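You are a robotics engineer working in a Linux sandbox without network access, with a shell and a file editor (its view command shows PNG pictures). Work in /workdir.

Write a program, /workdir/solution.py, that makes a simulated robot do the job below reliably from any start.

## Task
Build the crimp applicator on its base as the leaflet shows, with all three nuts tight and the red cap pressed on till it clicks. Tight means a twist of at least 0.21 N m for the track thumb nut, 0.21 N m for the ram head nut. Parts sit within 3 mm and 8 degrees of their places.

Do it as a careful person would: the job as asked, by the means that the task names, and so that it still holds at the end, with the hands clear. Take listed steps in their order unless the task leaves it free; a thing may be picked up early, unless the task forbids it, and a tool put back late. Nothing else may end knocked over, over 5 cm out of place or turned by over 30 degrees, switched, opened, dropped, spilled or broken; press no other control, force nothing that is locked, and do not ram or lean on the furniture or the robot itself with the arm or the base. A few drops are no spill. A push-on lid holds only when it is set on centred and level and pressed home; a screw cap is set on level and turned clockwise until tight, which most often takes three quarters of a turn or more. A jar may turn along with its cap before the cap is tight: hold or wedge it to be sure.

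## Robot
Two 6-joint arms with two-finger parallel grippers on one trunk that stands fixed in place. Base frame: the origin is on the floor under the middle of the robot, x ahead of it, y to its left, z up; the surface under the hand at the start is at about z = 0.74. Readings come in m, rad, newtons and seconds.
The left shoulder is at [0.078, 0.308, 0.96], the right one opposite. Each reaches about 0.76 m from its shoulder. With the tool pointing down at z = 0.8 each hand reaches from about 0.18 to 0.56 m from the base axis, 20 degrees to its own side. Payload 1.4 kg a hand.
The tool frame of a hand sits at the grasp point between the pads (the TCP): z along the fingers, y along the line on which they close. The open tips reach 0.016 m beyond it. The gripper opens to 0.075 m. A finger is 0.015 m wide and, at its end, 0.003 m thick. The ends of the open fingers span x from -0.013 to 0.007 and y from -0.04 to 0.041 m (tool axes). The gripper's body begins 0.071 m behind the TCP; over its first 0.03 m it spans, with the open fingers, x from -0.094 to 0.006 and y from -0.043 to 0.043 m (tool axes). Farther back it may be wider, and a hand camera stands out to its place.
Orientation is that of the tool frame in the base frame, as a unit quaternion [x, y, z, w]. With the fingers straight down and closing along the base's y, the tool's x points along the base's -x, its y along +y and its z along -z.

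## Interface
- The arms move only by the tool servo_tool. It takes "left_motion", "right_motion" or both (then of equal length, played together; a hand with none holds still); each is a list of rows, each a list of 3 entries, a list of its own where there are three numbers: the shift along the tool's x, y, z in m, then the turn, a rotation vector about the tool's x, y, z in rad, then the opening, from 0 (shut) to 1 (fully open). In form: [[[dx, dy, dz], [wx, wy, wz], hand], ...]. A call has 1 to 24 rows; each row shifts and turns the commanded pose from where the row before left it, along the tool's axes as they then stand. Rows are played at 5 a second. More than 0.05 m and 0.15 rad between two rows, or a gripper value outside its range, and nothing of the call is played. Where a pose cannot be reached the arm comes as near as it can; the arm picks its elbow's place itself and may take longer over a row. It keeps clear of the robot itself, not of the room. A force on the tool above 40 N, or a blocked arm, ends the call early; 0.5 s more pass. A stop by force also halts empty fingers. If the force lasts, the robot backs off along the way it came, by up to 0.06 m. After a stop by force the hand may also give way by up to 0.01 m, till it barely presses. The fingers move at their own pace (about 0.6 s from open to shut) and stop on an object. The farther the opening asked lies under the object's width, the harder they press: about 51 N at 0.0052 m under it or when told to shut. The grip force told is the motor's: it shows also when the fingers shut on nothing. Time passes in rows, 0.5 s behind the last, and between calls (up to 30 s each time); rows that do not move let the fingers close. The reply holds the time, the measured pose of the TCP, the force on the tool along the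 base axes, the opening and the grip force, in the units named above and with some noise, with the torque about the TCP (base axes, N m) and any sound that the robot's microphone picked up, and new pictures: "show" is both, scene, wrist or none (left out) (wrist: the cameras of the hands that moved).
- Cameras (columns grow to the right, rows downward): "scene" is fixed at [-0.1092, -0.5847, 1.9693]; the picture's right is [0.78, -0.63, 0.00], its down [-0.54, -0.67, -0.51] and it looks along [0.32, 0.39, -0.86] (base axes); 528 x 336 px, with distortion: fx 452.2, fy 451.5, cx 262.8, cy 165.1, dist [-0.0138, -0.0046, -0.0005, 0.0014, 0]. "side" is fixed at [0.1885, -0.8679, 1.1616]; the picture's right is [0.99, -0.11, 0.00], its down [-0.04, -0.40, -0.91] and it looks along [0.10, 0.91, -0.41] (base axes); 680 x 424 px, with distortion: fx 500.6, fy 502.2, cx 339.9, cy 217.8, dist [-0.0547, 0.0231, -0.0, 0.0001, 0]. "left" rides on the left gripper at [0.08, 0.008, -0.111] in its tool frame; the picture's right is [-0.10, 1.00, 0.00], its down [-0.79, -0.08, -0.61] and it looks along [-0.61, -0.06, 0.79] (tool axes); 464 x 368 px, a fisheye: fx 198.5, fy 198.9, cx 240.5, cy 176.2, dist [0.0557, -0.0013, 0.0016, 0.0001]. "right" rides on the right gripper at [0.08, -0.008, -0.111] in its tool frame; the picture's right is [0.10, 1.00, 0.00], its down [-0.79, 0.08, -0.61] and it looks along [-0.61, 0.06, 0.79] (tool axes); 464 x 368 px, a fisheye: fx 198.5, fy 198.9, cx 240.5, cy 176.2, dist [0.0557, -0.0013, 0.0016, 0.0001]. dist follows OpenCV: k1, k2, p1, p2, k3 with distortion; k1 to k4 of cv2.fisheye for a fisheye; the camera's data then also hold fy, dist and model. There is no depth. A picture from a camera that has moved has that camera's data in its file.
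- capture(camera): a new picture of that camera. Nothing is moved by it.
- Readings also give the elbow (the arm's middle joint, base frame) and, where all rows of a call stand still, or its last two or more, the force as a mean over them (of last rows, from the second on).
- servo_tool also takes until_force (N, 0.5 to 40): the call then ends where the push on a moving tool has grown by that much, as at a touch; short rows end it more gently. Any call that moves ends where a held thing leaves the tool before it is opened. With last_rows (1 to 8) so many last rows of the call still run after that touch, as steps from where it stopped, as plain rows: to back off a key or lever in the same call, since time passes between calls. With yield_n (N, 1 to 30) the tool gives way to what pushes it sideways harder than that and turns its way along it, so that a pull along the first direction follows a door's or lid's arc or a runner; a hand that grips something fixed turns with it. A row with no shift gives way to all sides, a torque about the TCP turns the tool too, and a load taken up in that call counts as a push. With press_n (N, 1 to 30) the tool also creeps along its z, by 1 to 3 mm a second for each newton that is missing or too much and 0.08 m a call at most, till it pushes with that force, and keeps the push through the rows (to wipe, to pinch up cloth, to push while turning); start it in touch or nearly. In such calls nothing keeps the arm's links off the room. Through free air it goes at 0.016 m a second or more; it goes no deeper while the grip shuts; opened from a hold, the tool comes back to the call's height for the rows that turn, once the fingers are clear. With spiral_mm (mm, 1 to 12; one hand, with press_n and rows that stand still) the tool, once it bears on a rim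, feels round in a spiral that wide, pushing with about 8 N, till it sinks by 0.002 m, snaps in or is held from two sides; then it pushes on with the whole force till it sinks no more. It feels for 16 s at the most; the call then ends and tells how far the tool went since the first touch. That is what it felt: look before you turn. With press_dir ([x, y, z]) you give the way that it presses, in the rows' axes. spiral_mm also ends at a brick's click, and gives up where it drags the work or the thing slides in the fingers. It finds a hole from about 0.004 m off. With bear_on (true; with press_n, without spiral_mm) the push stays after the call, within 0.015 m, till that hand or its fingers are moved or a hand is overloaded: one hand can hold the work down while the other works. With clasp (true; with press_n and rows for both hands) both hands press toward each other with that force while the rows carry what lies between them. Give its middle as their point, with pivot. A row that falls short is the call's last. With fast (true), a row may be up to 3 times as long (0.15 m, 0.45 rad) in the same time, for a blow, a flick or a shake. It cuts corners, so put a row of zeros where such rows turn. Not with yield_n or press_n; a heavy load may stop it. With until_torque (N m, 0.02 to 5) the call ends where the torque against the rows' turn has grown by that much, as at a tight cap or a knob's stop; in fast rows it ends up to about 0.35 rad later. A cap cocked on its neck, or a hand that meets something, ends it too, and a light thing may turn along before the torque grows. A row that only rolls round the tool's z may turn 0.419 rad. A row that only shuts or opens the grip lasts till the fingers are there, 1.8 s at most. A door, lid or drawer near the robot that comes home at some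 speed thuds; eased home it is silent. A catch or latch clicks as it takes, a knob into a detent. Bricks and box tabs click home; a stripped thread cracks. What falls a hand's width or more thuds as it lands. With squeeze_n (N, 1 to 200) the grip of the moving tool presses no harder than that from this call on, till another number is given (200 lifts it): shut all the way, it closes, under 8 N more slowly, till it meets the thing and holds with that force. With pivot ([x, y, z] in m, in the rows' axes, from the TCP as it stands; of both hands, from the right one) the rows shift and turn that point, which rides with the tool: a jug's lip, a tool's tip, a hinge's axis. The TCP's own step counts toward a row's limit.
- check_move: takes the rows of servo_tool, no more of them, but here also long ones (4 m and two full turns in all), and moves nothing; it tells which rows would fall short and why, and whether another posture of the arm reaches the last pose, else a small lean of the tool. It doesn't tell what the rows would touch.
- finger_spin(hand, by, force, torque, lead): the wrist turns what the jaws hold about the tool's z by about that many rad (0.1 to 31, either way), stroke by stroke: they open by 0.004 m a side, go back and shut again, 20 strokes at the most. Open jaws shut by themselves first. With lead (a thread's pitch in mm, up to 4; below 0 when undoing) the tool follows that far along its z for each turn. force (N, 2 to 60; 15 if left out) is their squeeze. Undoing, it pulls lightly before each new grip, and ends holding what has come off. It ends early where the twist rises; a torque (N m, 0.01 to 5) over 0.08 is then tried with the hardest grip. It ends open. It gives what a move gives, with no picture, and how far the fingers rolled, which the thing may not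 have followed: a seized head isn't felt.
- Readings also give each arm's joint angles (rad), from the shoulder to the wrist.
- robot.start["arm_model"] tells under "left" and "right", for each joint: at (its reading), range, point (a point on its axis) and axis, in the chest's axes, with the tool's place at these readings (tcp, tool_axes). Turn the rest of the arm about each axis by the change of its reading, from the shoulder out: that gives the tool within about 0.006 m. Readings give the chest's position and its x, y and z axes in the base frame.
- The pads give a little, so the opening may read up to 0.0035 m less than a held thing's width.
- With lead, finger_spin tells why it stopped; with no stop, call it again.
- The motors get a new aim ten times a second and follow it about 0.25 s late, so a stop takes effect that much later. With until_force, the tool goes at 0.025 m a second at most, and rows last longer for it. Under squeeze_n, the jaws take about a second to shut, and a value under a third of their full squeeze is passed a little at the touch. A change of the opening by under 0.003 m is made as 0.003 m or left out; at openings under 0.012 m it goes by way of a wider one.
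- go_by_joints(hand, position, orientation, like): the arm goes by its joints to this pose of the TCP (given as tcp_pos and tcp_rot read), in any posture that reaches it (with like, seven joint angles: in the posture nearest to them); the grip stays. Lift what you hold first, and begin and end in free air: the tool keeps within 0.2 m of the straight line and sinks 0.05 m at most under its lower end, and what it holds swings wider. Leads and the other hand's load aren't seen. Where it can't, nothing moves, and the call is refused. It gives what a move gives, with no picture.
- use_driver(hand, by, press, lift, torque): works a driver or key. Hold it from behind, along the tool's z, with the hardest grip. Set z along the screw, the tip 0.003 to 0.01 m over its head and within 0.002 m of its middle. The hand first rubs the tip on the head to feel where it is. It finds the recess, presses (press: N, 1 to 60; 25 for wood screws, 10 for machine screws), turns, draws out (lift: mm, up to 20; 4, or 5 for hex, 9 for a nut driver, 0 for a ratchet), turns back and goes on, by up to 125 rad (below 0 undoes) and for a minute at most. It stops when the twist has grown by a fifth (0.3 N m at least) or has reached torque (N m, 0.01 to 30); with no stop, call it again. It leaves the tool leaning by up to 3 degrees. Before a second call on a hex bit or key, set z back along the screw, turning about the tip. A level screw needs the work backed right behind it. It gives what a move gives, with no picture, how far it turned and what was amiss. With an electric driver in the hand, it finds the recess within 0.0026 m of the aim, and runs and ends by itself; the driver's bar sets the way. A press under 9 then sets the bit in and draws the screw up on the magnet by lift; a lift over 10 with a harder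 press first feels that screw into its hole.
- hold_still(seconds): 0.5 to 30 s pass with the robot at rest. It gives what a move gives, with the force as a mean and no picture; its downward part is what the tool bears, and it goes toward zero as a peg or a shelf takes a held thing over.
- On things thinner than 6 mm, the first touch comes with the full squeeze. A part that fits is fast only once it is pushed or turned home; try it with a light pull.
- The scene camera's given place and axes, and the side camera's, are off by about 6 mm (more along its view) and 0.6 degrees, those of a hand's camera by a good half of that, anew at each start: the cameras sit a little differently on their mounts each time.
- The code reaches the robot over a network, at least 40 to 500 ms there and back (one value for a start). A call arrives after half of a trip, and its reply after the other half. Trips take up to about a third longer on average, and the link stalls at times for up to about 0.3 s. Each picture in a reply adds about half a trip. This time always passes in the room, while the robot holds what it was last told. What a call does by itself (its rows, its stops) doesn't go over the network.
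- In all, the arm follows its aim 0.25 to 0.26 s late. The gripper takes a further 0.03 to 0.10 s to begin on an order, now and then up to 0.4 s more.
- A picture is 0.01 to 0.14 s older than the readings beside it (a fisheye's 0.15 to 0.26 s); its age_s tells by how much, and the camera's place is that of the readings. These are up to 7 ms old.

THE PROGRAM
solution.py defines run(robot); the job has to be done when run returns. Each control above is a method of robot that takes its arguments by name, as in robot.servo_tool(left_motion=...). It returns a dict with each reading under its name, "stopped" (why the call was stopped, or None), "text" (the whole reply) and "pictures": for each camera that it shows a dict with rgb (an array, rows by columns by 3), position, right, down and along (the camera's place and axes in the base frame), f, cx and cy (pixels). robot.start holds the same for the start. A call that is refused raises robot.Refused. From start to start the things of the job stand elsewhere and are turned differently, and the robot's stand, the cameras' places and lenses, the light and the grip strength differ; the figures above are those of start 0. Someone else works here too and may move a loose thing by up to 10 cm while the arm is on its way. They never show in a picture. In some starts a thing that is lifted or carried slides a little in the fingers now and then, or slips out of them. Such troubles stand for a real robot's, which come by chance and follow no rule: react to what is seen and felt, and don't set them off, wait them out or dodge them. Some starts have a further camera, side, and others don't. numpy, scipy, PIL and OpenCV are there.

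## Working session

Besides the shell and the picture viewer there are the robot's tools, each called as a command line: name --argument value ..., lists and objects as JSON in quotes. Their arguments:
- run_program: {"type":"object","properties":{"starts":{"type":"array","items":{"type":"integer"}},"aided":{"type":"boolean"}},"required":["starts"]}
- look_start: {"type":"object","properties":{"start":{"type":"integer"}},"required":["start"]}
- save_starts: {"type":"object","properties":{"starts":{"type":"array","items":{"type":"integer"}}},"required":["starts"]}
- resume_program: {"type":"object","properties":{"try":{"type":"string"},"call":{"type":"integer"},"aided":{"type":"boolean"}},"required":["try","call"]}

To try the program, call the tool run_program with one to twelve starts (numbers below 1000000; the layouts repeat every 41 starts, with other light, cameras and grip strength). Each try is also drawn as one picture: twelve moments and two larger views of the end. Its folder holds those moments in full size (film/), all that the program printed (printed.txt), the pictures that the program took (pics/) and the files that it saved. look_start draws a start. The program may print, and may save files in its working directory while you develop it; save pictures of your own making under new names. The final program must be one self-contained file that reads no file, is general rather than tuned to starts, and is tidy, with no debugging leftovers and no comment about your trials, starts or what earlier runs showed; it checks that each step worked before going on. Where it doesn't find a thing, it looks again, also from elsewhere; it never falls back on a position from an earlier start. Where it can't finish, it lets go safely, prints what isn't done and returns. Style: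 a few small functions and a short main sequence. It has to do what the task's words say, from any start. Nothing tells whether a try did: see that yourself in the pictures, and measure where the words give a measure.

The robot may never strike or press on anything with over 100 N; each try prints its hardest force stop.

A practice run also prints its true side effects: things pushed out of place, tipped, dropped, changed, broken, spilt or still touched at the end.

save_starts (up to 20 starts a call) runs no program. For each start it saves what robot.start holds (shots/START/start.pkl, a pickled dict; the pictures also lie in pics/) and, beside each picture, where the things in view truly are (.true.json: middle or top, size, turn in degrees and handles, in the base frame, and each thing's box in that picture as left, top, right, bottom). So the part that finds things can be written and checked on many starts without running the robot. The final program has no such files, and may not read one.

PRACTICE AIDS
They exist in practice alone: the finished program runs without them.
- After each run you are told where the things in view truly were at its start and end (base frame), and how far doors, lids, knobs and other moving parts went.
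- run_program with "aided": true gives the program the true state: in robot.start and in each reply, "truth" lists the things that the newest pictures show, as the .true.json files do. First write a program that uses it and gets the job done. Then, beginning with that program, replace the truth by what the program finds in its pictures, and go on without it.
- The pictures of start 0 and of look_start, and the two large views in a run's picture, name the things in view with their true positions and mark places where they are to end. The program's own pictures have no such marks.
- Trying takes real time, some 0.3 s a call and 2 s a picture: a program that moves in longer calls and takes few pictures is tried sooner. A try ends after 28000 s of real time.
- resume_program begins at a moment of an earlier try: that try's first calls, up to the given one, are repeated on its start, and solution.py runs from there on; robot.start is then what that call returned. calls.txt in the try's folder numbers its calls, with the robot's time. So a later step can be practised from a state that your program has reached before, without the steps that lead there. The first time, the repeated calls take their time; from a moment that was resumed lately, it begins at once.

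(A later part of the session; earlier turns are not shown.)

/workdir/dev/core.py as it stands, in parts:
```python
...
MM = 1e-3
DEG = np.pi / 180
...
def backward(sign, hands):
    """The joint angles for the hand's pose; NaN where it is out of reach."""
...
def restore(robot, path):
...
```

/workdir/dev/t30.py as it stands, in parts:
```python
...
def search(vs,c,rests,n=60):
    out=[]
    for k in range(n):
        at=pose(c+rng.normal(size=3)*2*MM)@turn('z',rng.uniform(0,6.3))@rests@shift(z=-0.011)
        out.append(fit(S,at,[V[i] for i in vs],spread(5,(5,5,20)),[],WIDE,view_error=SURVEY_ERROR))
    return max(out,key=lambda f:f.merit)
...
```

run_program --starts '[96,174,150,152,154,156,158,160,162,164]' --aided true

```text
start 96: the program ran to its end; ended at 1720 s after 783 calls; force stops 0; side effects: none; picture: runs/058_start96/film.png
truly, at the start (base frame, m): applicator base middle [0.485, 0.02, 0.778], turned -90.0 degrees; track spacer middle [0.304, 0.264, 0.756], turned -154.0 degrees; drag washer middle [0.395, 0.26, 0.752], turned -90.0 degrees; track spacer middle [0.379, 0.181, 0.756], turned 143.0 degrees; drag washer middle [0.383, 0.224, 0.752], turned -169.0 degrees; feed track middle [0.34, 0.355, 0.753], turned -90.0 degrees; strip guide middle [0.41, 0.355, 0.752], turned -90.0 degrees; pivot bush middle [0.527, 0.26, 0.754], turned -90.0 degrees; feed lever middle [0.47, 0.356, 0.753], turned -90.0 degrees; applicator ram middle [0.486, -0.175, 0.8], turned -90.0 degrees; wire anvil middle [0.459, -0.138, 0.761], turned 174.0 degrees; wire crimper middle [0.527, -0.265, 0.779], turned -90.0 degrees; insulation anvil middle [0.281, -0.354, 0.753], turned -176.0 degrees; insulation crimper middle [0.527,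 -0.335, 0.779], turned -90.0 degrees; wire dial middle [0.294, -0.157, 0.751], turned -57.0 degrees; insulation dial middle [0.373, -0.222, 0.753], turned 47.0 degrees
truly, at the end (base frame, m): applicator base middle [0.485, 0.02, 0.778], turned -90.0 degrees; track spacer middle [0.469, 0.1, 0.766], turned -81.0 degrees; drag washer middle [0.469, 0.1, 0.794], turned -69.0 degrees; track spacer middle [0.47, 0.04, 0.766], turned 96.0 degrees; drag washer middle [0.469, 0.04, 0.794], turned -57.0 degrees; feed track middle [0.469, 0.06, 0.779], turned -90.0 degrees; strip guide middle [0.469, 0.071, 0.786], turned 90.0 degrees; pivot bush middle [0.521, 0.09, 0.764], turned -88.0 degrees; feed lever middle [0.521, 0.063, 0.775], turned -90.0 degrees; applicator ram middle [0.489, -0.03, 0.824], turned -90.0 degrees; wire anvil middle [0.482, -0.03, 0.773], turned -90.0 degrees; wire crimper middle [0.481, -0.03, 0.827], turned -90.0 degrees; insulation anvil middle [0.46, -0.03, 0.773], turned -90.0 degrees; insulation crimper middle [0.459, -0.03, 0.826], turned -90.0 degrees; wire dial middle [0.516, -0.029, 0.847], turned 91.0 degrees; insulation dial middle [0.516, -0.029, 0.857], turned 113.0 degrees
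pivot bush: the pivot bush is not under the hand
pivot bush: the pivot bush is not where it was
insulation crimper: the insulation crimper is not where it was
done

start 174: the program ran to its end; ended at 1904 s after 796 calls; force stops 0; side effects: none; picture: runs/058_start174/film.png
truly, at the start (base frame, m): applicator base middle [0.585, 0.07, 0.778], turned -90.0 degrees; track spacer middle [0.435, 0.31, 0.756], turned -90.0 degrees; drag washer middle [0.495, 0.31, 0.752], turned -90.0 degrees; track spacer middle [0.377, 0.442, 0.75], turned 96.0 degrees; drag washer middle [0.496, 0.216, 0.75], turned 10.0 degrees; feed track middle [0.421, 0.385, 0.753], turned -173.0 degrees; strip guide middle [0.51, 0.405, 0.752], turned -90.0 degrees; pivot bush middle [0.627, 0.31, 0.754], turned -90.0 degrees; feed lever middle [0.57, 0.406, 0.753], turned -90.0 degrees; applicator ram middle [0.586, -0.125, 0.8], turned -90.0 degrees; wire anvil middle [0.483, -0.135, 0.761], turned 150.0 degrees; wire crimper middle [0.627, -0.215, 0.779], turned -90.0 degrees; insulation anvil middle [0.381, -0.308, 0.753], turned -157.0 degrees; insulation crimper middle [0.627, -0.285, 0.779], turned -90.0 degrees; wire dial middle [0.412, -0.102, 0.753], turned 12.0 degrees; insulation dial middle [0.413, -0.191, 0.753], turned 101.0 degrees
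truly, at the end (base frame, m): applicator base middle [0.585, 0.07, 0.778], turned -90.0 degrees; track spacer middle [0.57, 0.15, 0.766], turned -46.0 degrees; drag washer middle [0.57, 0.151, 0.794], turned -130.0 degrees; track spacer middle [0.57, 0.09, 0.766], turned -174.0 degrees; drag washer middle [0.57, 0.091, 0.794], turned 148.0 degrees; feed track middle [0.569, 0.11, 0.779], turned -90.0 degrees; strip guide middle [0.571, 0.12, 0.786], turned 90.0 degrees; pivot bush middle [0.622, 0.14, 0.764], turned -119.0 degrees; feed lever middle [0.621, 0.112, 0.775], turned -91.0 degrees; applicator ram middle [0.59, 0.021, 0.824], turned -92.0 degrees; wire anvil middle [0.582, 0.02, 0.773], turned 90.0 degrees; wire crimper middle [0.581, 0.021, 0.827], turned -92.0 degrees; insulation anvil middle [0.56, 0.02, 0.773], turned -90.0 degrees; insulation crimper middle [0.559, 0.022, 0.827], turned -92.0 degrees; wire dial middle [0.616, 0.02, 0.847], turned 84.0 degrees; insulation dial middle [0.617, 0.02, 0.857], turned 161.0 degrees
done

start 150: the program ran to its end; ended at 1753 s after 761 calls; force stops 0; side effects: none; picture: runs/058_start150/film.png
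truly, at the start (base frame, m): applicator base middle [0.429, -0.018, 0.778], turned -90.0 degrees; track spacer middle [0.241, 0.305, 0.752], turned -172.0 degrees; drag washer middle [0.372, 0.203, 0.752], turned 101.0 degrees; track spacer middle [0.277, 0.111, 0.752], turned 0.0 degrees; drag washer middle [0.378, 0.128, 0.752], turned -85.0 degrees; feed track middle [0.29, 0.305, 0.753], turned -90.0 degrees; strip guide middle [0.36, 0.305, 0.752], turned -90.0 degrees; pivot bush middle [0.477, 0.21, 0.754], turned -90.0 degrees; feed lever middle [0.447, 0.346, 0.753], turned -154.0 degrees; applicator ram middle [0.364, -0.257, 0.77], turned -93.0 degrees; wire anvil middle [0.223, -0.248, 0.744], turned 78.0 degrees; wire crimper middle [0.477, -0.315, 0.779], turned -90.0 degrees; insulation anvil middle [0.437, -0.405, 0.761], turned -119.0 degrees; insulation crimper middle [0.477, -0.385, 0.779], turned -90.0 degrees; wire dial middle [0.261, -0.216, 0.753], turned 113.0 degrees; insulation dial middle [0.397, -0.199, 0.753], turned 33.0 degrees
truly, at the end (base frame, m): applicator base middle [0.429, -0.018, 0.778], turned -90.0 degrees; track spacer middle [0.414, 0.062, 0.766], turned 36.0 degrees; drag washer middle [0.413, 0.002, 0.794], turned -51.0 degrees; track spacer middle [0.414, 0.001, 0.766], turned 51.0 degrees; drag washer middle [0.413, 0.062, 0.794], turned 122.0 degrees; feed track middle [0.413, 0.021, 0.779], turned -90.0 degrees; strip guide middle [0.413, 0.032, 0.786], turned 90.0 degrees; pivot bush middle [0.464, 0.052, 0.764], turned 45.0 degrees; feed lever middle [0.465, 0.026, 0.775], turned -90.0 degrees; applicator ram middle [0.434, -0.068, 0.824], turned -91.0 degrees; wire anvil middle [0.427, -0.068, 0.773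], turned -89.0 degrees; wire crimper middle [0.426, -0.068, 0.827], turned -90.0 degrees; insulation anvil middle [0.404, -0.069, 0.773], turned 90.0 degrees; insulation crimper middle [0.404, -0.067, 0.826], turned -90.0 degrees; wire dial middle [0.461, -0.067, 0.847], turned 45.0 degrees; insulation dial middle [0.461, -0.067, 0.857], turned 88.0 degrees
pivot bush: the pivot bush is not under the hand
pivot bush: the pivot bush is not where it was
done

start 152: the program ran to its end; ended at 2197 s after 904 calls; force stops 0; side effects: none; picture: runs/058_start152/film.png
truly, at the start (base frame, m): applicator base middle [0.424, -0.056, 0.778], turned -87.0 degrees; track spacer middle [0.285, 0.16, 0.756], turned -90.0 degrees; drag washer middle [0.345, 0.16, 0.752], turned -90.0 degrees; track spacer middle [0.366, 0.087, 0.756], turned -14.0 degrees; drag washer middle [0.242, 0.332, 0.748], turned 177.0 degrees; feed track middle [0.29, 0.255, 0.753], turned -90.0 degrees; strip guide middle [0.36, 0.255, 0.752], turned -90.0 degrees; pivot bush middle [0.477, 0.16, 0.754], turned -90.0 degrees; feed lever middle [0.42, 0.256, 0.753], turned -90.0 degrees; applicator ram middle [0.396, -0.286, 0.761], turned -77.0 degrees; wire anvil middle [0.431, -0.345, 0.761], turned 72.0 degrees; wire crimper middle [0.477, -0.365, 0.779], turned -90.0 degrees; insulation anvil middle [0.232, -0.443, 0.753], turned 51.0 degrees; insulation crimper middle [0.477, -0.435, 0.779], turned -90.0 degrees; wire dial middle [0.319, -0.255, 0.753], turned -53.0 degrees; insulation dial middle [0.313, -0.327, 0.753], turned -31.0 degrees
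truly, at the end (base frame, m): applicator base middle [0.424, -0.056, 0.778], turned -88.0 degrees; track spacer middle [0.405, 0.024, 0.766], turned 164.0 degrees; drag washer middle [0.405, 0.024, 0.794], turned -149.0 degrees; track spacer middle [0.408, -0.036, 0.766], turned 145.0 degrees; drag washer middle [0.409, -0.037, 0.794], turned 52.0 degrees; feed track middle [0.407, -0.017, 0.779], turned -88.0 degrees; strip guide middle [0.407, -0.007, 0.786], turned -87.0 degrees; pivot bush middle [0.457, 0.016, 0.764], turned 86.0 degrees; feed lever middle [0.458, -0.011, 0.775], turned -87.0 degrees; applicator ram middle [0.431, -0.105, 0.824], turned -89.0 degrees; wire anvil middle [0.424, -0.106, 0.773], turned 92.0 degrees; wire crimper middle [0.423, -0.105, 0.827], turned 91.0 degrees; insulation anvil middle [0.401, -0.107, 0.773], turned 93.0 degrees; insulation crimper middle [0.401, -0.105, 0.826], turned -89.0 degrees; wire dial middle [0.458, -0.104, 0.847], turned -142.0 degrees; insulation dial middle [0.458, -0.104, 0.857], turned 60.0 degrees
pivot bush: the pivot bush is not under the hand
pivot bush: the pivot bush is not where it was
pivot bush: the left arm was stopped
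wire dial: the right arm was stopped
insulation dial: the right arm was stopped
done

start 154: the program ran to its end; ended at 2054 s after 783 calls; force stops 0; side effects: none; picture: runs/058_start154/film.png
truly, at the start (base frame, m): applicator base middle [0.485, 0.02, 0.778], turned -90.0 degrees; track spacer middle [0.335, 0.26, 0.756], turned -90.0 degrees; drag washer middle [0.409, 0.262, 0.752], turned -141.0 degrees; track spacer middle [0.342, 0.213, 0.756], turned -103.0 degrees; drag washer middle [0.476, 0.421, 0.752], turned 89.0 degrees; feed track middle [0.287, 0.353, 0.75], turned 84.0 degrees; strip guide middle [0.41, 0.355, 0.752], turned -90.0 degrees; pivot bush middle [0.527, 0.26, 0.754], turned -90.0 degrees; feed lever middle [0.506, 0.354, 0.753], turned 65.0 degrees; applicator ram middle [0.486, -0.175, 0.8], turned -90.0 degrees; wire anvil middle [0.345, -0.212, 0.761], turned -54.0 degrees; wire crimper middle [0.527, -0.265, 0.779], turned -90.0 degrees; insulation anvil middle [0.499, -0.309, 0.761], turned 116.0 degrees; insulation crimper middle [0.527, -0.335, 0.779], turned -90.0 degrees; wire dial middle [0.406, -0.14, 0.753], turned 145.0 degrees; insulation dial middle [0.393, -0.213, 0.753], turned -92.0 degrees
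truly, at the end (base frame, m): applicator base middle [0.485, 0.02, 0.778], turned -90.0 degrees; track spacer middle [0.469, 0.04, 0.766], turned 147.0 degrees; drag washer middle [0.47, 0.1, 0.794], turned 36.0 degrees; track spacer middle [0.47, 0.1, 0.766], turned -63.0 degrees; drag washer middle [0.47, 0.04, 0.794], turned -143.0 degrees; feed track middle [0.469, 0.059, 0.779], turned -90.0 degrees; strip guide middle [0.471, 0.07, 0.786], turned 90.0 degrees; pivot bush middle [0.52, 0.09, 0.764], turned -113.0 degrees; feed lever middle [0.52, 0.063, 0.775], turned -90.0 degrees; applicator ram middle [0.49, -0.029, 0.824], turned -91.0 degrees; wire anvil middle [0.482, -0.03, 0.773], turned -90.0 degrees; wire crimper middle [0.481, -0.03, 0.827], turned -91.0 degrees; insulation anvil middle [0.46, -0.03, 0.773], turned 90.0 degrees; insulation crimper middle [0.46, -0.029, 0.827], turned -91.0 degrees; wire dial middle [0.516, -0.03, 0.847], turned 179.0 degrees; insulation dial middle [0.517, -0.029, 0.857], turned 3.0 degrees
pivot bush: the pivot bush is not under the hand
pivot bush: the pivot bush is not where it was
feed lever: the left arm was stopped
feed track: no grasp takes the feed track to its place
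done

start 156: the program ran to its end; ended at 1909 s after 821 calls; force stops 0; side effects: none; picture: runs/058_start156/film.png
truly, at the start (base frame, m): applicator base middle [0.535, 0.02, 0.778], turned -90.0 degrees; track spacer middle [0.341, 0.25, 0.752], turned -158.0 degrees; drag washer middle [0.445, 0.26, 0.752], turned -90.0 degrees; track spacer middle [0.553, 0.15, 0.75], turned 6.0 degrees; drag washer middle [0.547, 0.438, 0.749], turned -33.0 degrees; feed track middle [0.342, 0.343, 0.752], turned 124.0 degrees; strip guide middle [0.46, 0.355, 0.752], turned -90.0 degrees; pivot bush middle [0.664, 0.095, 0.746], turned 163.0 degrees; feed lever middle [0.597, 0.322, 0.753], turned -119.0 degrees; applicator ram middle [0.469, -0.189, 0.761], turned -166.0 degrees; wire anvil middle [0.455, -0.249, 0.761], turned -136.0 degrees; wire crimper middle [0.577, -0.265, 0.779], turned -90.0 degrees; insulation anvil middle [0.471, -0.332, 0.761], turned 102.0 degrees; insulation crimper middle [0.577, -0.335, 0.779], turned -90.0 degrees; wire dial middle [0.346, -0.173, 0.752], turned -139.0 degrees; insulation dial middle [0.366, -0.26, 0.753], turned 133.0 degrees
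truly, at the end (base frame, m): applicator base middle [0.535, 0.02, 0.778], turned -90.0 degrees; track spacer middle [0.52, 0.04, 0.766], turned 61.0 degrees; drag washer middle [0.52, 0.1, 0.794], turned -88.0 degrees; track spacer middle [0.519, 0.1, 0.766], turned 168.0 degrees; drag washer middle [0.52, 0.041, 0.794], turned -100.0 degrees; feed track middle [0.519, 0.06, 0.779], turned -90.0 degrees; strip guide middle [0.52, 0.071, 0.786], turned -90.0 degrees; pivot bush middle [0.571, 0.09, 0.764], turned 160.0 degrees; feed lever middle [0.571, 0.064, 0.775], turned -90.0 degrees; applicator ram middle [0.539, -0.03, 0.824], turned -90.0 degrees; wire anvil middle [0.532, -0.03, 0.773], turned 89.0 degrees; wire crimper middle [0.532, -0.03, 0.827], turned -90.0 degrees; insulation anvil middle [0.51, -0.03, 0.773], turned -90.0 degrees; insulation crimper middle [0.51, -0.029, 0.826], turned -90.0 degrees; wire dial middle [0.566, -0.03, 0.847], turned -7.0 degrees; insulation dial middle [0.566, -0.029, 0.857], turned 130.0 degrees
done

start 158: the program ran to its end; ended at 1972 s after 877 calls; force stops 0; side effects: none; picture: runs/058_start158/film.png
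truly, at the start (base frame, m): applicator base middle [0.435, 0.02, 0.778], turned -90.0 degrees; track spacer middle [0.285, 0.26, 0.756], turned -90.0 degrees; drag washer middle [0.345, 0.26, 0.752], turned -90.0 degrees; track spacer middle [0.238, 0.156, 0.75], turned 143.0 degrees; drag washer middle [0.468, 0.314, 0.752], turned 109.0 degrees; feed track middle [0.255, 0.318, 0.753], turned 172.0 degrees; strip guide middle [0.381, 0.347, 0.752], turned -73.0 degrees; pivot bush middle [0.477, 0.26, 0.754], turned -90.0 degrees; feed lever middle [0.4, 0.194, 0.753], turned 37.0 degrees; applicator ram middle [0.254, -0.14, 0.757], turned -88.0 degrees; wire anvil middle [0.301, -0.231, 0.761], turned 46.0 degrees; wire crimper middle [0.477, -0.265, 0.779], turned -90.0 degrees; insulation anvil middle [0.277, -0.358, 0.761], turned 44.0 degrees; insulation crimper middle [0.477, -0.335, 0.779], turned -90.0 degrees; wire dial middle [0.329, -0.161, 0.753], turned -62.0 degrees; insulation dial middle [0.247, -0.207, 0.752], turned 180.0 degrees
truly, at the end (base frame, m): applicator base middle [0.435, 0.02, 0.778], turned -90.0 degrees; track spacer middle [0.42, 0.1, 0.766], turned -21.0 degrees; drag washer middle [0.42, 0.041, 0.794], turned -13.0 degrees; track spacer middle [0.42, 0.04, 0.766], turned 105.0 degrees; drag washer middle [0.42, 0.1, 0.794], turned 85.0 degrees; feed track middle [0.42, 0.059, 0.779], turned -90.0 degrees; strip guide middle [0.42, 0.069, 0.786], turned -90.0 degrees; pivot bush middle [0.471, 0.09, 0.764], turned -124.0 degrees; feed lever middle [0.471, 0.063, 0.775], turned -90.0 degrees; applicator ram middle [0.44, -0.03, 0.824], turned -90.0 degrees; wire anvil middle [0.432, -0.03, 0.773], turned -90.0 degrees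; wire crimper middle [0.431, -0.03, 0.827], turned -90.0 degrees; insulation anvil middle [0.41, -0.03, 0.773], turned 90.0 degrees; insulation crimper middle [0.41, -0.03, 0.827], turned -90.0 degrees; wire dial middle [0.466, -0.03, 0.847], turned -163.0 degrees; insulation dial middle [0.466, -0.03, 0.857], turned 103.0 degrees
thumb nut: the left arm was stopped
head nut: the right arm was stopped
done

start 160: the program ran to its end; ended at 2614 s after 1040 calls; force stops 0; side effects: none; picture: runs/058_start160/film.png
truly, at the start (base frame, m): applicator base middle [0.485, 0.02, 0.778], turned -90.0 degrees; track spacer middle [0.335, 0.26, 0.756], turned -90.0 degrees; drag washer middle [0.397, 0.243, 0.752], turned 79.0 degrees; track spacer middle [0.291, 0.175, 0.752], turned -166.0 degrees; drag washer middle [0.359, 0.185, 0.752], turned -70.0 degrees; feed track middle [0.292, 0.355, 0.751], turned 90.0 degrees; strip guide middle [0.41, 0.355, 0.752], turned -90.0 degrees; pivot bush middle [0.532, 0.205, 0.754], turned 174.0 degrees; feed lever middle [0.504, 0.34, 0.753], turned 4.0 degrees; applicator ram middle [0.486, -0.175, 0.8], turned -90.0 degrees; wire anvil middle [0.321, -0.177, 0.761], turned -50.0 degrees; wire crimper middle [0.527, -0.265, 0.779], turned -90.0 degrees; insulation anvil middle [0.282, -0.282, 0.753], turned 137.0 degrees; insulation crimper middle [0.527, -0.335, 0.779], turned -90.0 degrees; wire dial middle [0.384, -0.122, 0.751], turned -105.0 degrees; insulation dial middle [0.408, -0.19, 0.753], turned 18.0 degrees
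truly, at the end (base frame, m): applicator base middle [0.485, 0.02, 0.778], turned -90.0 degrees; track spacer middle [0.469, 0.1, 0.766], turned 0.0 degrees; drag washer middle [0.47, 0.04, 0.794], turned 21.0 degrees; track spacer middle [0.47, 0.04, 0.766], turned 144.0 degrees; drag washer middle [0.47, 0.1, 0.794], turned -94.0 degrees; feed track middle [0.47, 0.06, 0.779], turned -90.0 degrees; strip guide middle [0.469, 0.07, 0.786], turned 90.0 degrees; pivot bush middle [0.521, 0.09, 0.764], turned 141.0 degrees; feed lever middle [0.52, 0.063, 0.775], turned -90.0 degrees; applicator ram middle [0.49, -0.029, 0.824], turned -92.0 degrees; wire anvil middle [0.482, -0.03, 0.773], turned 90.0 degrees; wire crimper middle [0.482, -0.029, 0.827], turned -92.0 degrees; insulation anvil middle [0.46, -0.03, 0.773], turned -89.0 degrees; insulation crimper middle [0.46, -0.028, 0.827], turned -92.0 degrees; wire dial middle [0.517, -0.029, 0.847], turned 165.0 degrees; insulation dial middle [0.517, -0.03, 0.857], turned 71.0 degrees
track spacer: the fingers missed their hold
track spacer: the track spacer is not where it was
thumb nut: the left arm was stopped
ram: the right arm was stopped
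ram: the ram is not where it was
ram: the right arm was stopped
done

start 162: the program ran to its end; ended at 1949 s after 797 calls; force stops 0; side effects: none; picture: runs/058_start162/film.png
truly, at the start (base frame, m): applicator base middle [0.485, 0.07, 0.778], turned -90.0 degrees; track spacer middle [0.312, 0.315, 0.756], turned 122.0 degrees; drag washer middle [0.395, 0.31, 0.752], turned -90.0 degrees; track spacer middle [0.355, 0.223, 0.756], turned 52.0 degrees; drag washer middle [0.326, 0.269, 0.752], turned 122.0 degrees; feed track middle [0.34, 0.405, 0.753], turned -90.0 degrees; strip guide middle [0.41, 0.405, 0.752], turned -90.0 degrees; pivot bush middle [0.534, 0.228, 0.754], turned -136.0 degrees; feed lever middle [0.575, 0.368, 0.752], turned -173.0 degrees; applicator ram middle [0.425, -0.161, 0.761], turned 91.0 degrees; wire anvil middle [0.377, -0.049, 0.744], turned 156.0 degrees; wire crimper middle [0.527, -0.215, 0.779], turned -90.0 degrees; insulation anvil middle [0.431, -0.23, 0.761], turned -102.0 degrees; insulation crimper middle [0.527, -0.285, 0.779], turned -90.0 degrees; wire dial middle [0.359, -0.17, 0.753], turned 106.0 degrees; insulation dial middle [0.289, -0.194, 0.75], turned 14.0 degrees
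truly, at the end (base frame, m): applicator base middle [0.485, 0.07, 0.778], turned -90.0 degrees; track spacer middle [0.469, 0.09, 0.766], turned 14.0 degrees; drag washer middle [0.469, 0.15, 0.794], turned -125.0 degrees; track spacer middle [0.47, 0.15, 0.766], turned 107.0 degrees; drag washer middle [0.469, 0.09, 0.794], turned 11.0 degrees; feed track middle [0.47, 0.11, 0.779], turned -90.0 degrees; strip guide middle [0.47, 0.121, 0.786], turned 90.0 degrees; pivot bush middle [0.52, 0.14, 0.764], turned 33.0 degrees; feed lever middle [0.521, 0.114, 0.775], turned -90.0 degrees; applicator ram middle [0.49, 0.021, 0.824], turned -91.0 degrees; wire anvil middle [0.482, 0.02, 0.773], turned 88.0 degrees; wire crimper middle [0.481, 0.021, 0.827], turned -91.0 degrees; insulation anvil middle [0.46, 0.02, 0.773], turned -90.0 degrees; insulation crimper middle [0.459, 0.021, 0.826], turned -91.0 degrees; wire dial middle [0.516, 0.021, 0.847], turned 160.0 degrees; insulation dial middle [0.517, 0.021, 0.857], turned -157.0 degrees
feed lever: the feed lever does not go in
done

start 164: the program ran to its end; ended at 1741 s after 788 calls; force stops 0; side effects: none; picture: runs/058_start164/film.png
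truly, at the start (base frame, m): applicator base middle [0.435, 0.02, 0.778], turned -90.0 degrees; track spacer middle [0.285, 0.26, 0.756], turned -90.0 degrees; drag washer middle [0.361, 0.272, 0.752], turned 148.0 degrees; track spacer middle [0.355, 0.213, 0.756], turned -45.0 degrees; drag washer middle [0.251, 0.209, 0.752], turned 81.0 degrees; feed track middle [0.266, 0.334, 0.753], turned 31.0 degrees; strip guide middle [0.36, 0.355, 0.752], turned -90.0 degrees; pivot bush middle [0.477, 0.26, 0.754], turned -90.0 degrees; feed lever middle [0.431, 0.416, 0.753], turned -139.0 degrees; applicator ram middle [0.387, -0.196, 0.761], turned -66.0 degrees; wire anvil middle [0.429, -0.166, 0.761], turned -96.0 degrees; wire crimper middle [0.477, -0.265, 0.779], turned -90.0 degrees; insulation anvil middle [0.252, -0.327, 0.761], turned -137.0 degrees; insulation crimper middle [0.477, -0.335, 0.779], turned -90.0 degrees; wire dial middle [0.293, -0.138, 0.753], turned -130.0 degrees; insulation dial middle [0.26, -0.205, 0.753], turned 51.0 degrees
truly, at the end (base frame, m): applicator base middle [0.435, 0.02, 0.778], turned -90.0 degrees; track spacer middle [0.419, 0.04, 0.766], turned 166.0 degrees; drag washer middle [0.419, 0.04, 0.794], turned 36.0 degrees; track spacer middle [0.419, 0.1, 0.766], turned 27.0 degrees; drag washer middle [0.42, 0.101, 0.794], turned -149.0 degrees; feed track middle [0.419, 0.059, 0.779], turned -90.0 degrees; strip guide middle [0.42, 0.071, 0.786], turned 90.0 degrees; pivot bush middle [0.47, 0.09, 0.764], turned 54.0 degrees; feed lever middle [0.47, 0.063, 0.775], turned -90.0 degrees; applicator ram middle [0.439, -0.03, 0.824], turned -90.0 degrees; wire anvil middle [0.432, -0.03, 0.773], turned 90.0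 degrees; wire crimper middle [0.432, -0.029, 0.827], turned -90.0 degrees; insulation anvil middle [0.41, -0.03, 0.773], turned -90.0 degrees; insulation crimper middle [0.41, -0.029, 0.826], turned -90.0 degrees; wire dial middle [0.466, -0.029, 0.847], turned 128.0 degrees; insulation dial middle [0.466, -0.029, 0.857], turned -42.0 degrees
head nut: the head nut is not between the fingers
head nut: the head nut is not between the fingers
done
```

```bash
cd /workdir; cat dev/lt.py; grep -h "stopped:" runs/058_start*/log.txt | grep -v torque | cut -c1-170; for s in 164; do grep -n -B8 -A6 "TROUBLE" runs/058_start$s/log.txt | cut -c1-200; done; grep -n "rake" runs/058*/log.txt
```

```text
import sys,subprocess,re
# only the steps that were not plain sailing
for l in subprocess.run(['python','/workdir/dev/ls.py',sys.argv[1]],capture_output=True,text=True).stdout.split('\n'):
    l=re.sub(r' (h\.\d*|E\d+|B0\.\d+|~)(?= |$)','',l)
    l=re.sub(r'( p(?= |$))+',lambda m:' p%d'%(len(m[0])//2),l)
    n=sum(map(int,re.findall(r' p(\d+)',l)))
    if '!!' in l or '=====' in l or 'END' in l or n>8 or 'TOUCH' in l or 'RAKE' in l or l.count(' s0')>1 or re.match(r'\d+ \d+\.[1-9]',l) or l.count(' L')>3 or l.count('DOWN')>1: print(l)
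 380 stopped: stopped in row 6 (left hand): the held thing left the tool; the commanded pose is now the measured one []
1286 stopped: stopped in row 5 (right hand): the held thing left the tool; the commanded pose is now the measured one []
1385 stopped: stopped in row 6 (right hand): the held thing left the tool; the commanded pose is now the measured one []
 471 stopped: stopped in row 6 (left hand): the held thing left the tool; the commanded pose is now the measured one []
 857 stopped: stopped in row 6 (left hand): the held thing left the tool; the commanded pose is now the measured one []
1341 stopped: stopped in row 11 (right hand): the held thing left the tool; the commanded pose is now the measured one []
 805 stopped: stopped in row 12 (left hand): the held thing left the tool; the commanded pose is now the measured one []
1185 stopped: stopped in row 9 (right hand): the held thing left the tool; the commanded pose is now the measured one []
1359 stopped: stopped in row 4 (right hand): the held thing left the tool; the commanded pose is now the measured one []
517-1269   slid? 0.49/0.73 0.49/0.73 [ 1.39 -0.16 -2.13  0.13  0.17  0.12]
518-1269   held 0.49 like 0.73 91 [-0.05 -0.1  -0.16  0.23  0.08  0.07]
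519-1272   peck aim [ 0.23 -0.75  0.  ] got [ 2.01 -3.83 -0.04] h -1.6 F [-1.4 -1.   4. ]
520-1276   peck aim [ 0.23 -0.75  0.  ] got [ 1.65 -2.87 -0.23] h -1.5 F [-1.6 -1.2  4.1]
521-1280   peck aim [ 0.18 -0.72  0.  ] got [ 0.81 -1.64  0.05] h -6.0 F [ 0.6 -1.8  3.5]
522-1282 screw right 330.0 465.0 tilt 14.999999999999995
523-1287   base 0.44 325 [-1.45  2.16  0.05  0.25  0.21  0.44]
524-1287   ram 0.45 46 [-0.03 -0.02  0.01  0.07 -0.02  0.24]
525:1294 TROUBLE the head nut is not between the fingers 
526-1294 STEP 19 head nut attempt 1
527-1299 search 0.4465739727856554 0.5833858282313306 349 [0.43 0.02 0.74]
528-1300   base 0.44 359 [ 0.62 -0.32 -0.03  0.05 -0.17 -0.09]
529-1301   ram 0.43 64 [-0.   -0.04  0.    0.11 -0.01  0.4 ]
530-1301   seat 101 [ 0.1   0.11  1.01 -0.68  0.02 -0.01] like 0.49 [0.49 0.49 0.17 0.26 0.21 0.18]
531-1301 screw right 330.0 450.0 tilt 14.999999999999995
532-1304   base 0.44 313 [ 0.34 -0.23 -1.1   0.25 -0.04 -0.21]
533-1304   ram 0.47 46 [-0.09  0.01  0.04  0.01 -0.11 -0.13]
534:1312 TROUBLE the head nut is not between the fingers 
535-1312 STEP 19 head nut attempt 2
536-1317 search 0.45695497732602375 0.5843074328578304 349 [0.43 0.02 0.74]
537-1318   base 0.46 357 [ 0.7  -0.27  0.66  0.06 -0.3  -0.09]
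538-1318   ram 0.43 64 [ 0.01  0.03  0.01 -0.01  0.    0.19]
539-1318   seat 99 [ 0.09  0.08  0.9  -0.64  0.42 -0.01] like 0.54 [0.52 0.48 0.17 0.29 0.23 0.17]
540-1319 screw right 330.0 435.0 tilt 14.999999999999995
runs/058_start164/log.txt:38: 307 rake right [ 0. 55.  0.] tilt [0. 0.] 0.003 [-0.  0.]
runs/058_start174/log.txt:185: 533 rake left [-47.63  27.5    0.  ] tilt [44. 30.] 0.003 [ 0.18 -0.67]
```

```bash
cd /workdir/runs/058_start164; sed -n 541,552p log.txt | cut -c1-200; ls; awk '$1>=1 && 0' calls.txt; grep -n -E " 1(29[0-9]|28[5-9]|30[5-9]|31[0-3])\.[0-9]" calls.txt | cut -c1-200 | head -40; sed -n 1,60p /workdir/dev/devtools.py
```

```text
1321   base 0.42 356 [ 0.28 -0.19 -1.25  0.23  0.06 -0.13]
1321   ram 0.56 50 [-0.12  0.07  0.09 -0.08 -0.14  0.03]
1328    stroke 105 total 0.29 0 [ 3.66 -3.09  3.98] w 26.4 [-3.1 -3.8  1.7] [-0.09, -0.01, 0.05]
1335    stroke 105 total 0.58 0 [ 3.75 -2.69  3.73] w 26.7 [-0.9 -1.3  2.6] [-0.12, 0.03, 0.02]
1341    stroke 105 total 0.87 0 [ 4.98 -2.59  4.45] w 26.7 [-4.6 -3.   1.6] [-0.07, 0.06, 0.04]
1348    stroke 104 total 1.16 0 [ 5.07 -2.57  4.17] w 26.9 [0.4 0.1 2.8] [-0.16, 0.05, 0.05]
1354    stroke 104 total 1.45 0 [ 5.8  -3.63  3.87] w 26.9 [ 0.2 -1.8  3.9] [-0.11, 0.12, 0.09]
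1361    stroke 105 total 1.74 0 [ 5.62 -4.11  4.3 ] w 26.9 [-3.9 -4.1  1.5] [-0.07, 0.04, 0.03]
1367    stroke 105 total 2.03 0 [ 5.29 -3.82  3.96] w 26.9 [ 0.8 -0.1  3.8] [-0.14, -0.02, 0.05]
1374    stroke 105 total 2.32 0 [ 4.91 -3.68  3.24] w 26.7 [-3.6 -4.1  1.8] [-0.11, 0.05, 0.05]
1380    stroke 105 total 2.61 0 [ 5.   -3.56  4.12] w 26.5 [ 0.6 -1.5  3.3] [-0.13, 0.14, 0.05]
1387    stroke 104 total 2.90 0 [ 6.1  -4.13  4.35] w 26.4 [-3.3 -3.5  1.3] [-0.16, -0.05, 0.03]
calls.txt
cp_0.pkl
cp_1.pkl
cp_10.pkl
cp_11.pkl
cp_12.pkl
cp_13.pkl
cp_14.pkl
cp_15.pkl
cp_16.pkl
cp_17.pkl
cp_18.pkl
cp_19.pkl
cp_2.pkl
cp_3.pkl
cp_4.pkl
cp_5.pkl
cp_6.pkl
cp_7.pkl
cp_8.pkl
cp_9.pkl
cp_start.pkl
film
film.png
log.txt
pics
printed.txt
sheet0.png
sheet1.png
sheet2.png
sheet3.png
sheet4.png
sheet5.png
sheet6.png
solution.py
truth.pkl
views.pkl
573:573 1287.1 s servo_tool
574:574 1288.1 s servo_tool
575:575 1288.9 s servo_tool
576:576 1291.5 s servo_tool
577:577 1294.1 s servo_tool
578:578 1294.9 s servo_tool
579:579 1296.3 s servo_tool
580:580 1297.1 s servo_tool
583:583 1306.2 s servo_tool
584:584 1307.4 s servo_tool
585:585 1308.9 s servo_tool
586:586 1310.5 s servo_tool
587:587 1311.3 s servo_tool


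import pickle, time, os, sys
np.set_printoptions(precision=2, suppress=True, linewidth=220)
T0 = time.time()
NOTE_FILE, LIMIT = [None], [4200]


def note(*words, **kw):
    if NOTE_FILE[0] is None:
        NOTE_FILE[0] = open("log.txt", "w") if "runs" in os.getcwd() else sys.stdout
    print("%4d" % (time.time() - T0), *words, file=NOTE_FILE[0], flush=True, **kw)


def save(name, rgb):
    cv2.imwrite(name, np.ascontiguousarray(np.clip(rgb, 0, 255).astype(np.uint8)[..., ::-1]))


def tiles(ims, c):
    ims = list(ims)
    while len(ims) % c:
        ims.append(ims[0] * 0)
    return np.vstack([np.hstack(ims[i:i + c]) for i in range(0, len(ims), c)])


def closeup(view, centre, half, things=(), n=400, gamma=0.75, others=()):
    d = unit(np.asarray(centre) - view.eye)
    u = unit(np.cross(d, UP if abs(d[2]) < 0.98 else (1, 0, 0))); v = np.cross(d, u)
    g = np.linspace(-half, half, n)
    m = view.project(centre + g[None, :, None] * u + g[:, None, None] * v).astype(np.float32)
    im = cv2.remap(view.image, m, None, cv2.INTER_CUBIC)
    im = (255 * (np.clip(im, 0, 255) / 255) ** gamma).astype(np.uint8)
    for k, (shape, at) in enumerate(things):
        P = carry(at, view.visible(shape, at, [t for j, t in enumerate(things) if j != k] + list(others))[0]) - view.eye
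        P = P[P @ d > 0.01]
        P = P / (P @ d)[:, None] * norm(centre - view.eye)
        for q in (np.c_[P @ u, P @ v] + half) / (2 * half) * (n - 1):
            if np.abs(q).max() < 2000:
                cv2.circle(im, (int(q[0] * 16), int(q[1] * 16)), 13, ((0, 255, 0), (255, 0, 255), (0, 255, 255))[k % 3], -1, cv2.LINE_AA, 4)
    return im


class Counted:
    def __init__(self, robot, first=0):
        self.robot, self.calls, self.start, self.Refused, self.pics = robot, first, robot.start, robot.Refused, None

    def __getattr__(self, name):
        if name.startswith("__"):
        def call(**kw):
            self.calls += 1
            if time.time() - T0 > LIMIT[0] or os.path.exists("/workdir/STOP"):
                raise SystemExit("time limit")
            return getattr(self.robot, name)(**kw)
        return call


def checkpoint(name, bench):
    robot = bench.arms[0].robot
    state = dict(calls=robot.calls, pics=getattr(robot, "pics", None) or {s: robot.start["pictures"][s] for s in ("left", "right")}, arms=[{k: v for k, v in a.__dict__.items() if k not in ("robot", "reply", "load", "sight")} for a in bench.arms],
```

```bash
cd /workdir; cat > dev/t72.py <<'E'
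import re,sys,glob,numpy as np
np.set_printoptions(precision=1,suppress=True)
for f in sorted(glob.glob(f'/workdir/runs/{sys.argv[1]}_*/log.txt')):
    out=[];cur=None
    for l in open(f):
        if ' screw ' in l:
            cur=[' '.join(x[:4] for x in l.split()[2:] if x!='tilt'),[]]; out.append(cur)
        m=re.search(r'stroke (-?\d+) total (\S+) (\d) \[(.*?)\] w (\S+)',l)
        if m and m[3]=='0': cur[1].append([*map(float,m[4].split()),float(m[5])])
    print(f.split('/')[-2], *[f"| {a} {np.mean(b,0) if b else ''} {len(b)}" for a,b in out])
E
python dev/t72.py 058; python dev/t72.py 055
```

```text
058_start150 | left 225. 420. 0.0 [ 0.3 -0.4 -1.1 26.3] 11 | righ 300. 495. 7.50 [-0.4 -0.1 -2.7 26.4] 11 | righ 300. 479. 7.50 [-1.7  1.   2.2 26.6] 12
058_start152 | left 225. 420. 0.0 [-1.3 -1.6 -1.5 26.2] 11 | righ 300. 495. 0.0 [-0.8  1.3  1.3 26.4] 11 | righ 285. 479. 7.50 [-1.1  0.5 -0.3 26.8] 11
058_start154 | left 239. 435. 7.50 [ 1.6  1.5 -0.7 26.3] 11 | left 225. 420. 7.50 [ 0.3  0.3 -1.  26.3] 11 | righ 345. 435. 30.0 [ 2.6 -1.2 -1.1 26.7] 24
058_start156 | left 239. 435. 14.9 [-0.8 -1.5 -0.3 26.3] 11 | left 270. 390. 22.4 [-0.7 -2.9  0.3 26.3] 18 | righ 345. 435. 37.5 [ 1.9 -1.  -1.1 26.8] 24
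058_start158 | left 239. 435. 0.0 [-1.  -1.6  0.9 26.3] 11 | left 225. 420. 0.0 [ 0.4  0.3 -0.5 26.3] 11 | righ 330. 465. 14.9 [ 2.5 -1.  -0.3 26.6] 16
058_start160 | left 255. 435. 7.50 [ 1.   2.4  0.6 25.9] 12 | left 225. 420. 7.50 [-0.6  0.1 -3.1 26.3] 11 | righ 345. 435. 22.4 [ 2.6 -2.  -0.6 26.7] 24
058_start162 | left 239. 435. 0.0 [-0.4  0.3 -0.5 26.3] 11 | left 239. 435. 7.50 [-0.6 -0.1 -1.1 26.4] 11 | left 285. 375. 22.4 [ 0.9 -2.5  0.6 26.6] 24
058_start164 | left 239. 435. 0.0 [ 0.8  1.4 -0.3 26.4] 11 | left 225. 420. 0.0 [ 0.2  0.6 -2.2 26.4] 11 | righ 330. 465. 14.9  0 | righ 330. 450. 14.9  0 | righ 330. 435. 14.9 [ 5.5 -3.5  4.2 26.6] 20
058_start174 | left 285. 390. 22.4 [ 0.2  1.2 -1.7 26.4] 20 | left 285. 390. 30.0 [-0.6 -2.7 -1.4 26.2] 20 | left 300. 375. 52.5 [ 1.  -0.5 -1.8 26.8] 29
058_start96 | left 239. 435. 0.0 [ 0.6  1.9 -1.  26.3] 11 | left 225. 420. 7.50 [ 0.2  1.3 -2.3 26.3] 11 | righ 345. 435. 22.4 [ 1.  -1.9  1.2 26.6] 24
055_start102 | left 225. 420. 7.50 [ 1.4  3.  -1.  26.4] 11 | righ 300. 495. 7.50 [-1.1  1.5 -1.1 26.4] 11 | righ 330. 435. 14.9 [ 0.5 -1.6  1.1 26.8] 20
055_start103 | left 285. 375. 30.0 [-0.4  1.3 -1.7 26.4] 24 | righ 345. 435. 22.4 [ 0.7 -1.1  2.2 26.4] 24 | righ 345. 420. 30.0 [ 2.4 -2.5  2.2 26.7] 29
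055_start124 | left 239. 435. 7.50 [ 0.   0.4 -1.5 26.4] 11 | left 239. 435. 7.50 [-0.5  1.  -1.6 26.3] 11 | left 285. 375. 30.0 [ 1.3 -1.6  1.  26.7] 24
055_start127 | left 255. 450. 0.0 [ 0.4 -2.1  0.1 26.3] 11 | left 239. 435. 0.0 [-0.6 -1.4  0.2 26.2] 11 | left 255. 420. 7.50 [-0.9 -2.9 -0.1 26.6] 13
055_start132 | left 300. 375. 30.0 [-0.3  1.1 -1.3 26.4] 29 | righ 345. 435. 37.5 [ 1.1 -0.1  1.8 26.3] 24 | righ 345. 420. 45.0 [ 1.2 -2.3  0.3 26.8] 29
055_start133 | left 285. 405. 22.4 [-0.3  0.5  1.2 26.4] 18 | left 285. 390. 30.0 [ 0.5 -2.1 -0.1 26.3] 20 | left 300. 375. 52.5 [ 0.9 -1.2  1.6 26.7] 29
055_start143 | left 225. 420. 7.50 [ 1.7  2.2 -0.  26.4] 11 | righ 300. 495. 7.50 [-1.7  2.9  0.3 26.4] 11 | righ 330. 435. 14.9 [-0.1  1.1  3.3 26.7] 20
055_start144 | left 285. 375. 30.0 [-0.6  1.7 -2.2 26.4] 24 | righ 345. 435. 22.4 [ 1.5 -0.7  0.3 26.3] 24 | righ 345. 420. 30.0 [ 3.4 -1.3  1.2 26.7] 29
055_start86 | left 255. 450. 0.0 [ 0.3 -2.1  0.1 26.2] 11 | left 239. 435. 0.0 [-0.5 -0.6  0.1 26.3] 11 | left 255. 420. 7.50 [-0.9 -0.9 -0.4 26.6] 13
055_start96
```

```bash
cd /workdir/dev; cat > t73.py <<'E'
from t37 import *
for run in ('058_start164','058_start158'):
  for k in (12,13,14,15,16,17,18,19):
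    b=restore(Rb,f'/workdir/runs/{run}/cp_{k}.pkl'); a=b.arms[1]
    print(run,k,'droop',a.droop/DEG,'aim-joints',(backward(a.sign,a.aim)-a.joints)/DEG, 'joints',a.joints)
  print(a.tuning[:6]/DEG, a.tuning[6:12]/DEG, a.tuning[18:21]/MM)
E
OMP_NUM_THREADS=1 python t73.py; sed -n 490,519p ../runs/058_start164/log.txt | cut -c1-170;  sed -n 553,575p ../runs/058_start164/log.txt | cut -c1-170
```

```text
058_start164 12 droop [ 0.04 -0.83  0.98 -0.26  0.03 -0.28] aim-joints [-0.61 -1.1   0.54  0.54  0.29 -0.84] joints [-0.44  0.08  1.64  1.4  -0.    0.01]
058_start164 13 droop [ 0.15 -1.02  1.03 -0.2   0.24 -0.09] aim-joints [-0.6  -1.37  0.66  0.5   0.57 -0.31] joints [-0.43  0.09  1.64  1.41 -0.    0.01]
058_start164 14 droop [ 0.35 -1.5   1.5  -0.75  0.54  0.03] aim-joints [ 0.15 -2.85  2.57 -0.98  0.34 -0.29] joints [ 0.65  0.82  0.99  1.25 -0.1  -0.91]
058_start164 15 droop [ 0.18 -1.5   1.5  -0.47  0.31 -0.1 ] aim-joints [ 0.49 -2.33  1.53 -0.09  0.41 -0.07] joints [0.62 0.73 1.15 1.15 0.06 0.63]
058_start164 16 droop [ 0.17 -1.5   1.5  -0.55  0.32 -0.16] aim-joints [ 0.57 -2.81  2.36 -0.63  0.69  0.12] joints [0.59 0.84 0.96 1.13 0.14 0.59]
058_start164 17 droop [-0.19 -1.5   1.5  -0.47  0.11 -0.58] aim-joints [-0.25 -2.59  2.04 -0.55  0.28 -0.83] joints [ 0.43  0.85  0.95  1.32 -0.14  1.74]
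058_start164 18 droop [-0.06 -1.5   1.5  -0.33  0.39 -0.57] aim-joints [ 0.24 -2.62  2.26 -0.46  0.4  -0.28] joints [ 0.75  0.83  1.1   1.25 -0.01 -0.82]
058_start164 19 droop [ 0.15 -1.5   1.5  -0.99  0.22 -0.52] aim-joints [-0.21 -0.96 -0.41  0.17 -0.14 -0.52] joints [ 0.58  0.71  1.09  1.07 -0.12 -0.47]
[ 0.1   0.56  0.66 -1.93  0.35 -0.26] [ 0.    0.03  0.02  0.44  0.65 -0.  ] [-4.62  3.11  3.33]
058_start158 12 droop [ 0.16  0.3  -0.17 -0.11  0.17  0.11] aim-joints [ 0.01 -0.42  0.79 -0.03 -0.32  0.37] joints [-0.45  0.1   1.6   1.42  0.01 -0.  ]
058_start158 13 droop [ 0.24  0.18 -0.13 -0.01 -0.34  0.44] aim-joints [ 0.02 -0.55 -0.44  0.51  0.04  0.57] joints [-0.45  0.1   1.62  1.41 -0.    0.  ]
058_start158 14 droop [ 0.04  0.13 -0.83  0.17 -0.24  0.38] aim-joints [-0.19 -0.34 -1.44  0.62 -0.51 -0.07] joints [ 0.59  0.7   1.21  1.09 -0.25 -0.97]
058_start158 15 droop [ 0.06  0.18 -1.    0.47 -0.19  0.43] aim-joints [ 0.25 -0.56 -1.48  0.74 -0.14  0.64] joints [0.62 0.75 1.12 1.19 0.05 0.63]
058_start158 16 droop [ 0.14 -0.09 -1.33  0.52 -0.16  0.52] aim-joints [ 0.21  0.04 -2.91  1.87  0.25  0.81] joints [0.59 0.77 1.09 1.06 0.12 0.58]
058_start158 17 droop [ 0.13  0.03 -1.14  0.47 -0.75  0.46] aim-joints [-0.27 -0.45 -1.64  0.9  -0.78 -0.02] joints [ 0.23  0.84  1.21  1.1  -0.68  1.55]
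058_start158 18 droop [-0.04  0.29 -1.5   0.7  -0.14  0.38] aim-joints [-0.22 -0.6  -1.87  1.   -0.16  0.17] joints [ 0.75  0.8   1.17  1.2  -0.02 -0.81]
058_start158 19 droop [-0.03 -0.34 -0.05 -0.17 -0.16 -0.04] aim-joints [-0.15  0.62 -1.04  0.61 -0.27 -0.14] joints [ 0.55  0.89  0.77  1.38 -0.27 -1.18]
[ 0.28 -0.15  0.34 -1.92  1.31  0.01] [-0.    0.07 -0.    0.59  0.51  0.  ] [-5.36  1.98  0.34]
1213   lower [ 1.38 -1.5  -0.07] h 0.6 F [-1.8 -0.9  3.6]
1218   base 0.37 358 [-0.16 -0.6  -0.14  0.12 -0.06  0.14]
1218   seat 83 [ 0.08  0.04  0.26  0.12 -0.28  0.03] like 0.83 [0.51 0.49 0.43 0.41 0.39 0.39 0.37 0.36 0.29 0.31 0.31]
1218 CHECKPOINT 18 682
1218 STEP 19 head nut attempt 0
1224   choices 20 [(1.59, 0.49, 0.73, 'L', 0), (1.56, 0.5, 0.74, 'L', 0), (1.55, 0.5, 0.75, 'L', 0), (1.51, 0.5, 0.74, 'L', 0)]
1224   examined head nut 0.49 like 0.73 222 moved 1.8 True 
1225 plan head nut share 0.0 lean 0 1.3 [('right', 0, 2, 15.0, 0, [0.47, -0.03, 0.86], [0.0, 0.0, 1.0])]
1228   hover 0.42 like 0.85 104 [-0.95 -0.78  0.31  0.   -0.03  0.  ]
1229    reach [ 0.39  1.69 -1.1  -0.15  0.06 -0.13] [0.3 0.8 0.9]
1230   shut [ 0.86  2.28 -1.09 -0.34  0.18 -0.17] width 26.8 of 27.5
1231   held 0.49 like 0.80 89 [-0.15  0.21 -0.47  0.07 -0.24  0.01]
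1232   lifted [ 2.34 -0.69 35.7  -0.29 -0.8  -0.03] [-0.1 -0.4 -0.7] w 26.8
1236   base 0.48 196 [-1.27  2.04  0.26  0.02 -0.17  0.24]
1236   ram 0.54 50 [-0.07 -0.04  0.01 -0.27 -0.09  0.73]
1236   slid? 0.41/0.65 0.41/0.64 [ 0.73  0.02 -1.08 -0.16 -0.54 -0.1 ]
1236   held 0.41 like 0.65 89 [ 0.1   0.01  0.07 -0.1  -0.03 -0.03]
1239   peck aim [-0.04 -0.09  0.  ] got [ 5.04 -5.35 -0.2 ] h -1.5 F [-0.7 -1.5  4.5]
1242   peck aim [-0.04 -0.09  0.  ] got [ 1.42 -0.97 -0.  ] h -1.9 F [-4.  -1.5  3.6]
1246   peck aim [-0.14  0.11  0.  ] got [ 0.38 -0.26  0.09] h -1.6 F [-3.  -1.2  3.7]
1250   peck aim [-0.38  0.34  0.  ] got [0.54 0.11 0.15] h -1.5 F [ 0.5 -1.   5.9]
1254   peck aim [-0.73  0.35  0.  ] got [-0.95  0.07  0.02] h -1.6 F [-1.2 -1.3  4.4]
1258   peck aim [-0.57  1.05  0.  ] got [-1.1   0.31  0.01] h -1.5 F [-0.9 -0.5  4.5]
1261   peck aim [-0.05 -1.43  0.  ] got [-1.13 -1.    0.13] h -1.7 F [-1.1 -1.3  4.3]
1265   peck aim [-0.14  1.44  0.  ] got [-0.11  0.94  0.09] h -1.7 F [ 0.  -0.1  4.3]
1269   base 0.5 219 [ 0.17  0.16  0.23 -0.05 -0.16 -0.04]
1269   ram 0.43 38 [-0.04 -0.04  0.02 -0.02 -0.03  0.28]
1269   slid? 0.49/0.73 0.49/0.73 [ 1.39 -0.16 -2.13  0.13  0.17  0.12]
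1269   held 0.49 like 0.73 91 [-0.05 -0.1  -0.16  0.23  0.08  0.07]
1272   peck aim [ 0.23 -0.75  0.  ] got [ 2.01 -3.83 -0.04] h -1.6 F [-1.4 -1.   4. ]
1393    stroke 104 total 3.19 0 [ 6.54 -4.31  4.98] w 26.4 [-2.8 -2.6  1.8] [-0.22, 0.07, 0.06]
1399    stroke 104 total 3.48 0 [ 5.35 -3.74  3.29] w 26.5 [-2.  -1.9  1.8] [-0.15, 0.02, 0.07]
1406    stroke 104 total 3.77 0 [ 5.34 -3.35  4.33] w 26.7 [-3.7 -2.3  1. ] [-0.12, 0.12, 0.02]
1411    stroke 104 total 4.06 0 [ 6.4  -2.4   4.81] w 26.5 [ 1.7 -0.7  2.9] [-0.11, 0.13, 0.04]
1417    stroke 104 total 4.35 0 [ 5.58 -2.12  3.4 ] w 26.7 [-3.2 -3.8  0.5] [-0.1, 0.02, 0.05]
1424    stroke 105 total 4.64 0 [ 5.42 -3.3   3.53] w 27.0 [-4.  -2.8  0.5] [-0.13, -0.04, 0.08]
1432    stroke 104 total 4.93 0 [ 6.78 -4.55  5.54] w 26.3 [-3.  -3.2  1.7] [-0.25, 0.1, 0.05]
1441    stroke 104 total 5.22 0 [ 6.46 -4.1   5.16] w 26.5 [-3.5 -4.   2.1] [-0.14, -0.03, 0.01]
1449    stroke 104 total 5.51 0 [ 6.05 -3.79  3.78] w 26.4 [-3.5 -3.2  1.6] [-0.16, -0.01, 0.02]
1456    stroke 104 total 5.80 0 [ 6.6  -3.93  4.58] w 26.4 [-4.  -3.7  2.3] [-0.1, 0.01, 0.0]
1464 stopped: stopped in row 5 (right hand): the torque grew by the amount asked; the commanded pose is now the measured one []
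1465    stroke 78 total 6.02 1 [ 9.66 -1.03  5.67] w 26.3 [ 1.6  1.9 -0.2] [-0.19, 0.01, -0.06]
1472 stopped: stopped in row 7 (right hand): the torque grew by the amount asked; the commanded pose is now the measured one []
1474    stroke 12 total 6.05 2 [2.23 2.25 6.87] w 26.4 [ 2.5  1.3 -0.6] [0.0, 0.03, 0.01]
1482 stopped: stopped in row 7 (right hand): the torque grew by the amount asked; the commanded pose is now the measured one []
1483    stroke 14 total 6.09 3 [1.77 0.55 6.82] w 26.4 [2.6 2.1 0.3] [0.0, -0.03, -0.03]
1486   base 0.4 378 [ 0.65 -0.18 -1.43  0.27 -0.15 -0.1 ]
1486   ram 0.65 52 [-0.06  0.14  0.08 -0.17  0.04 -0.33]
1486   seat 104 [0.05 0.11 0.98 0.86 0.89 0.02] like 0.71 [0.39 0.39 0.18 0.22 0.2  0.07]
1486 CHECKPOINT 19 787
1487 END
```

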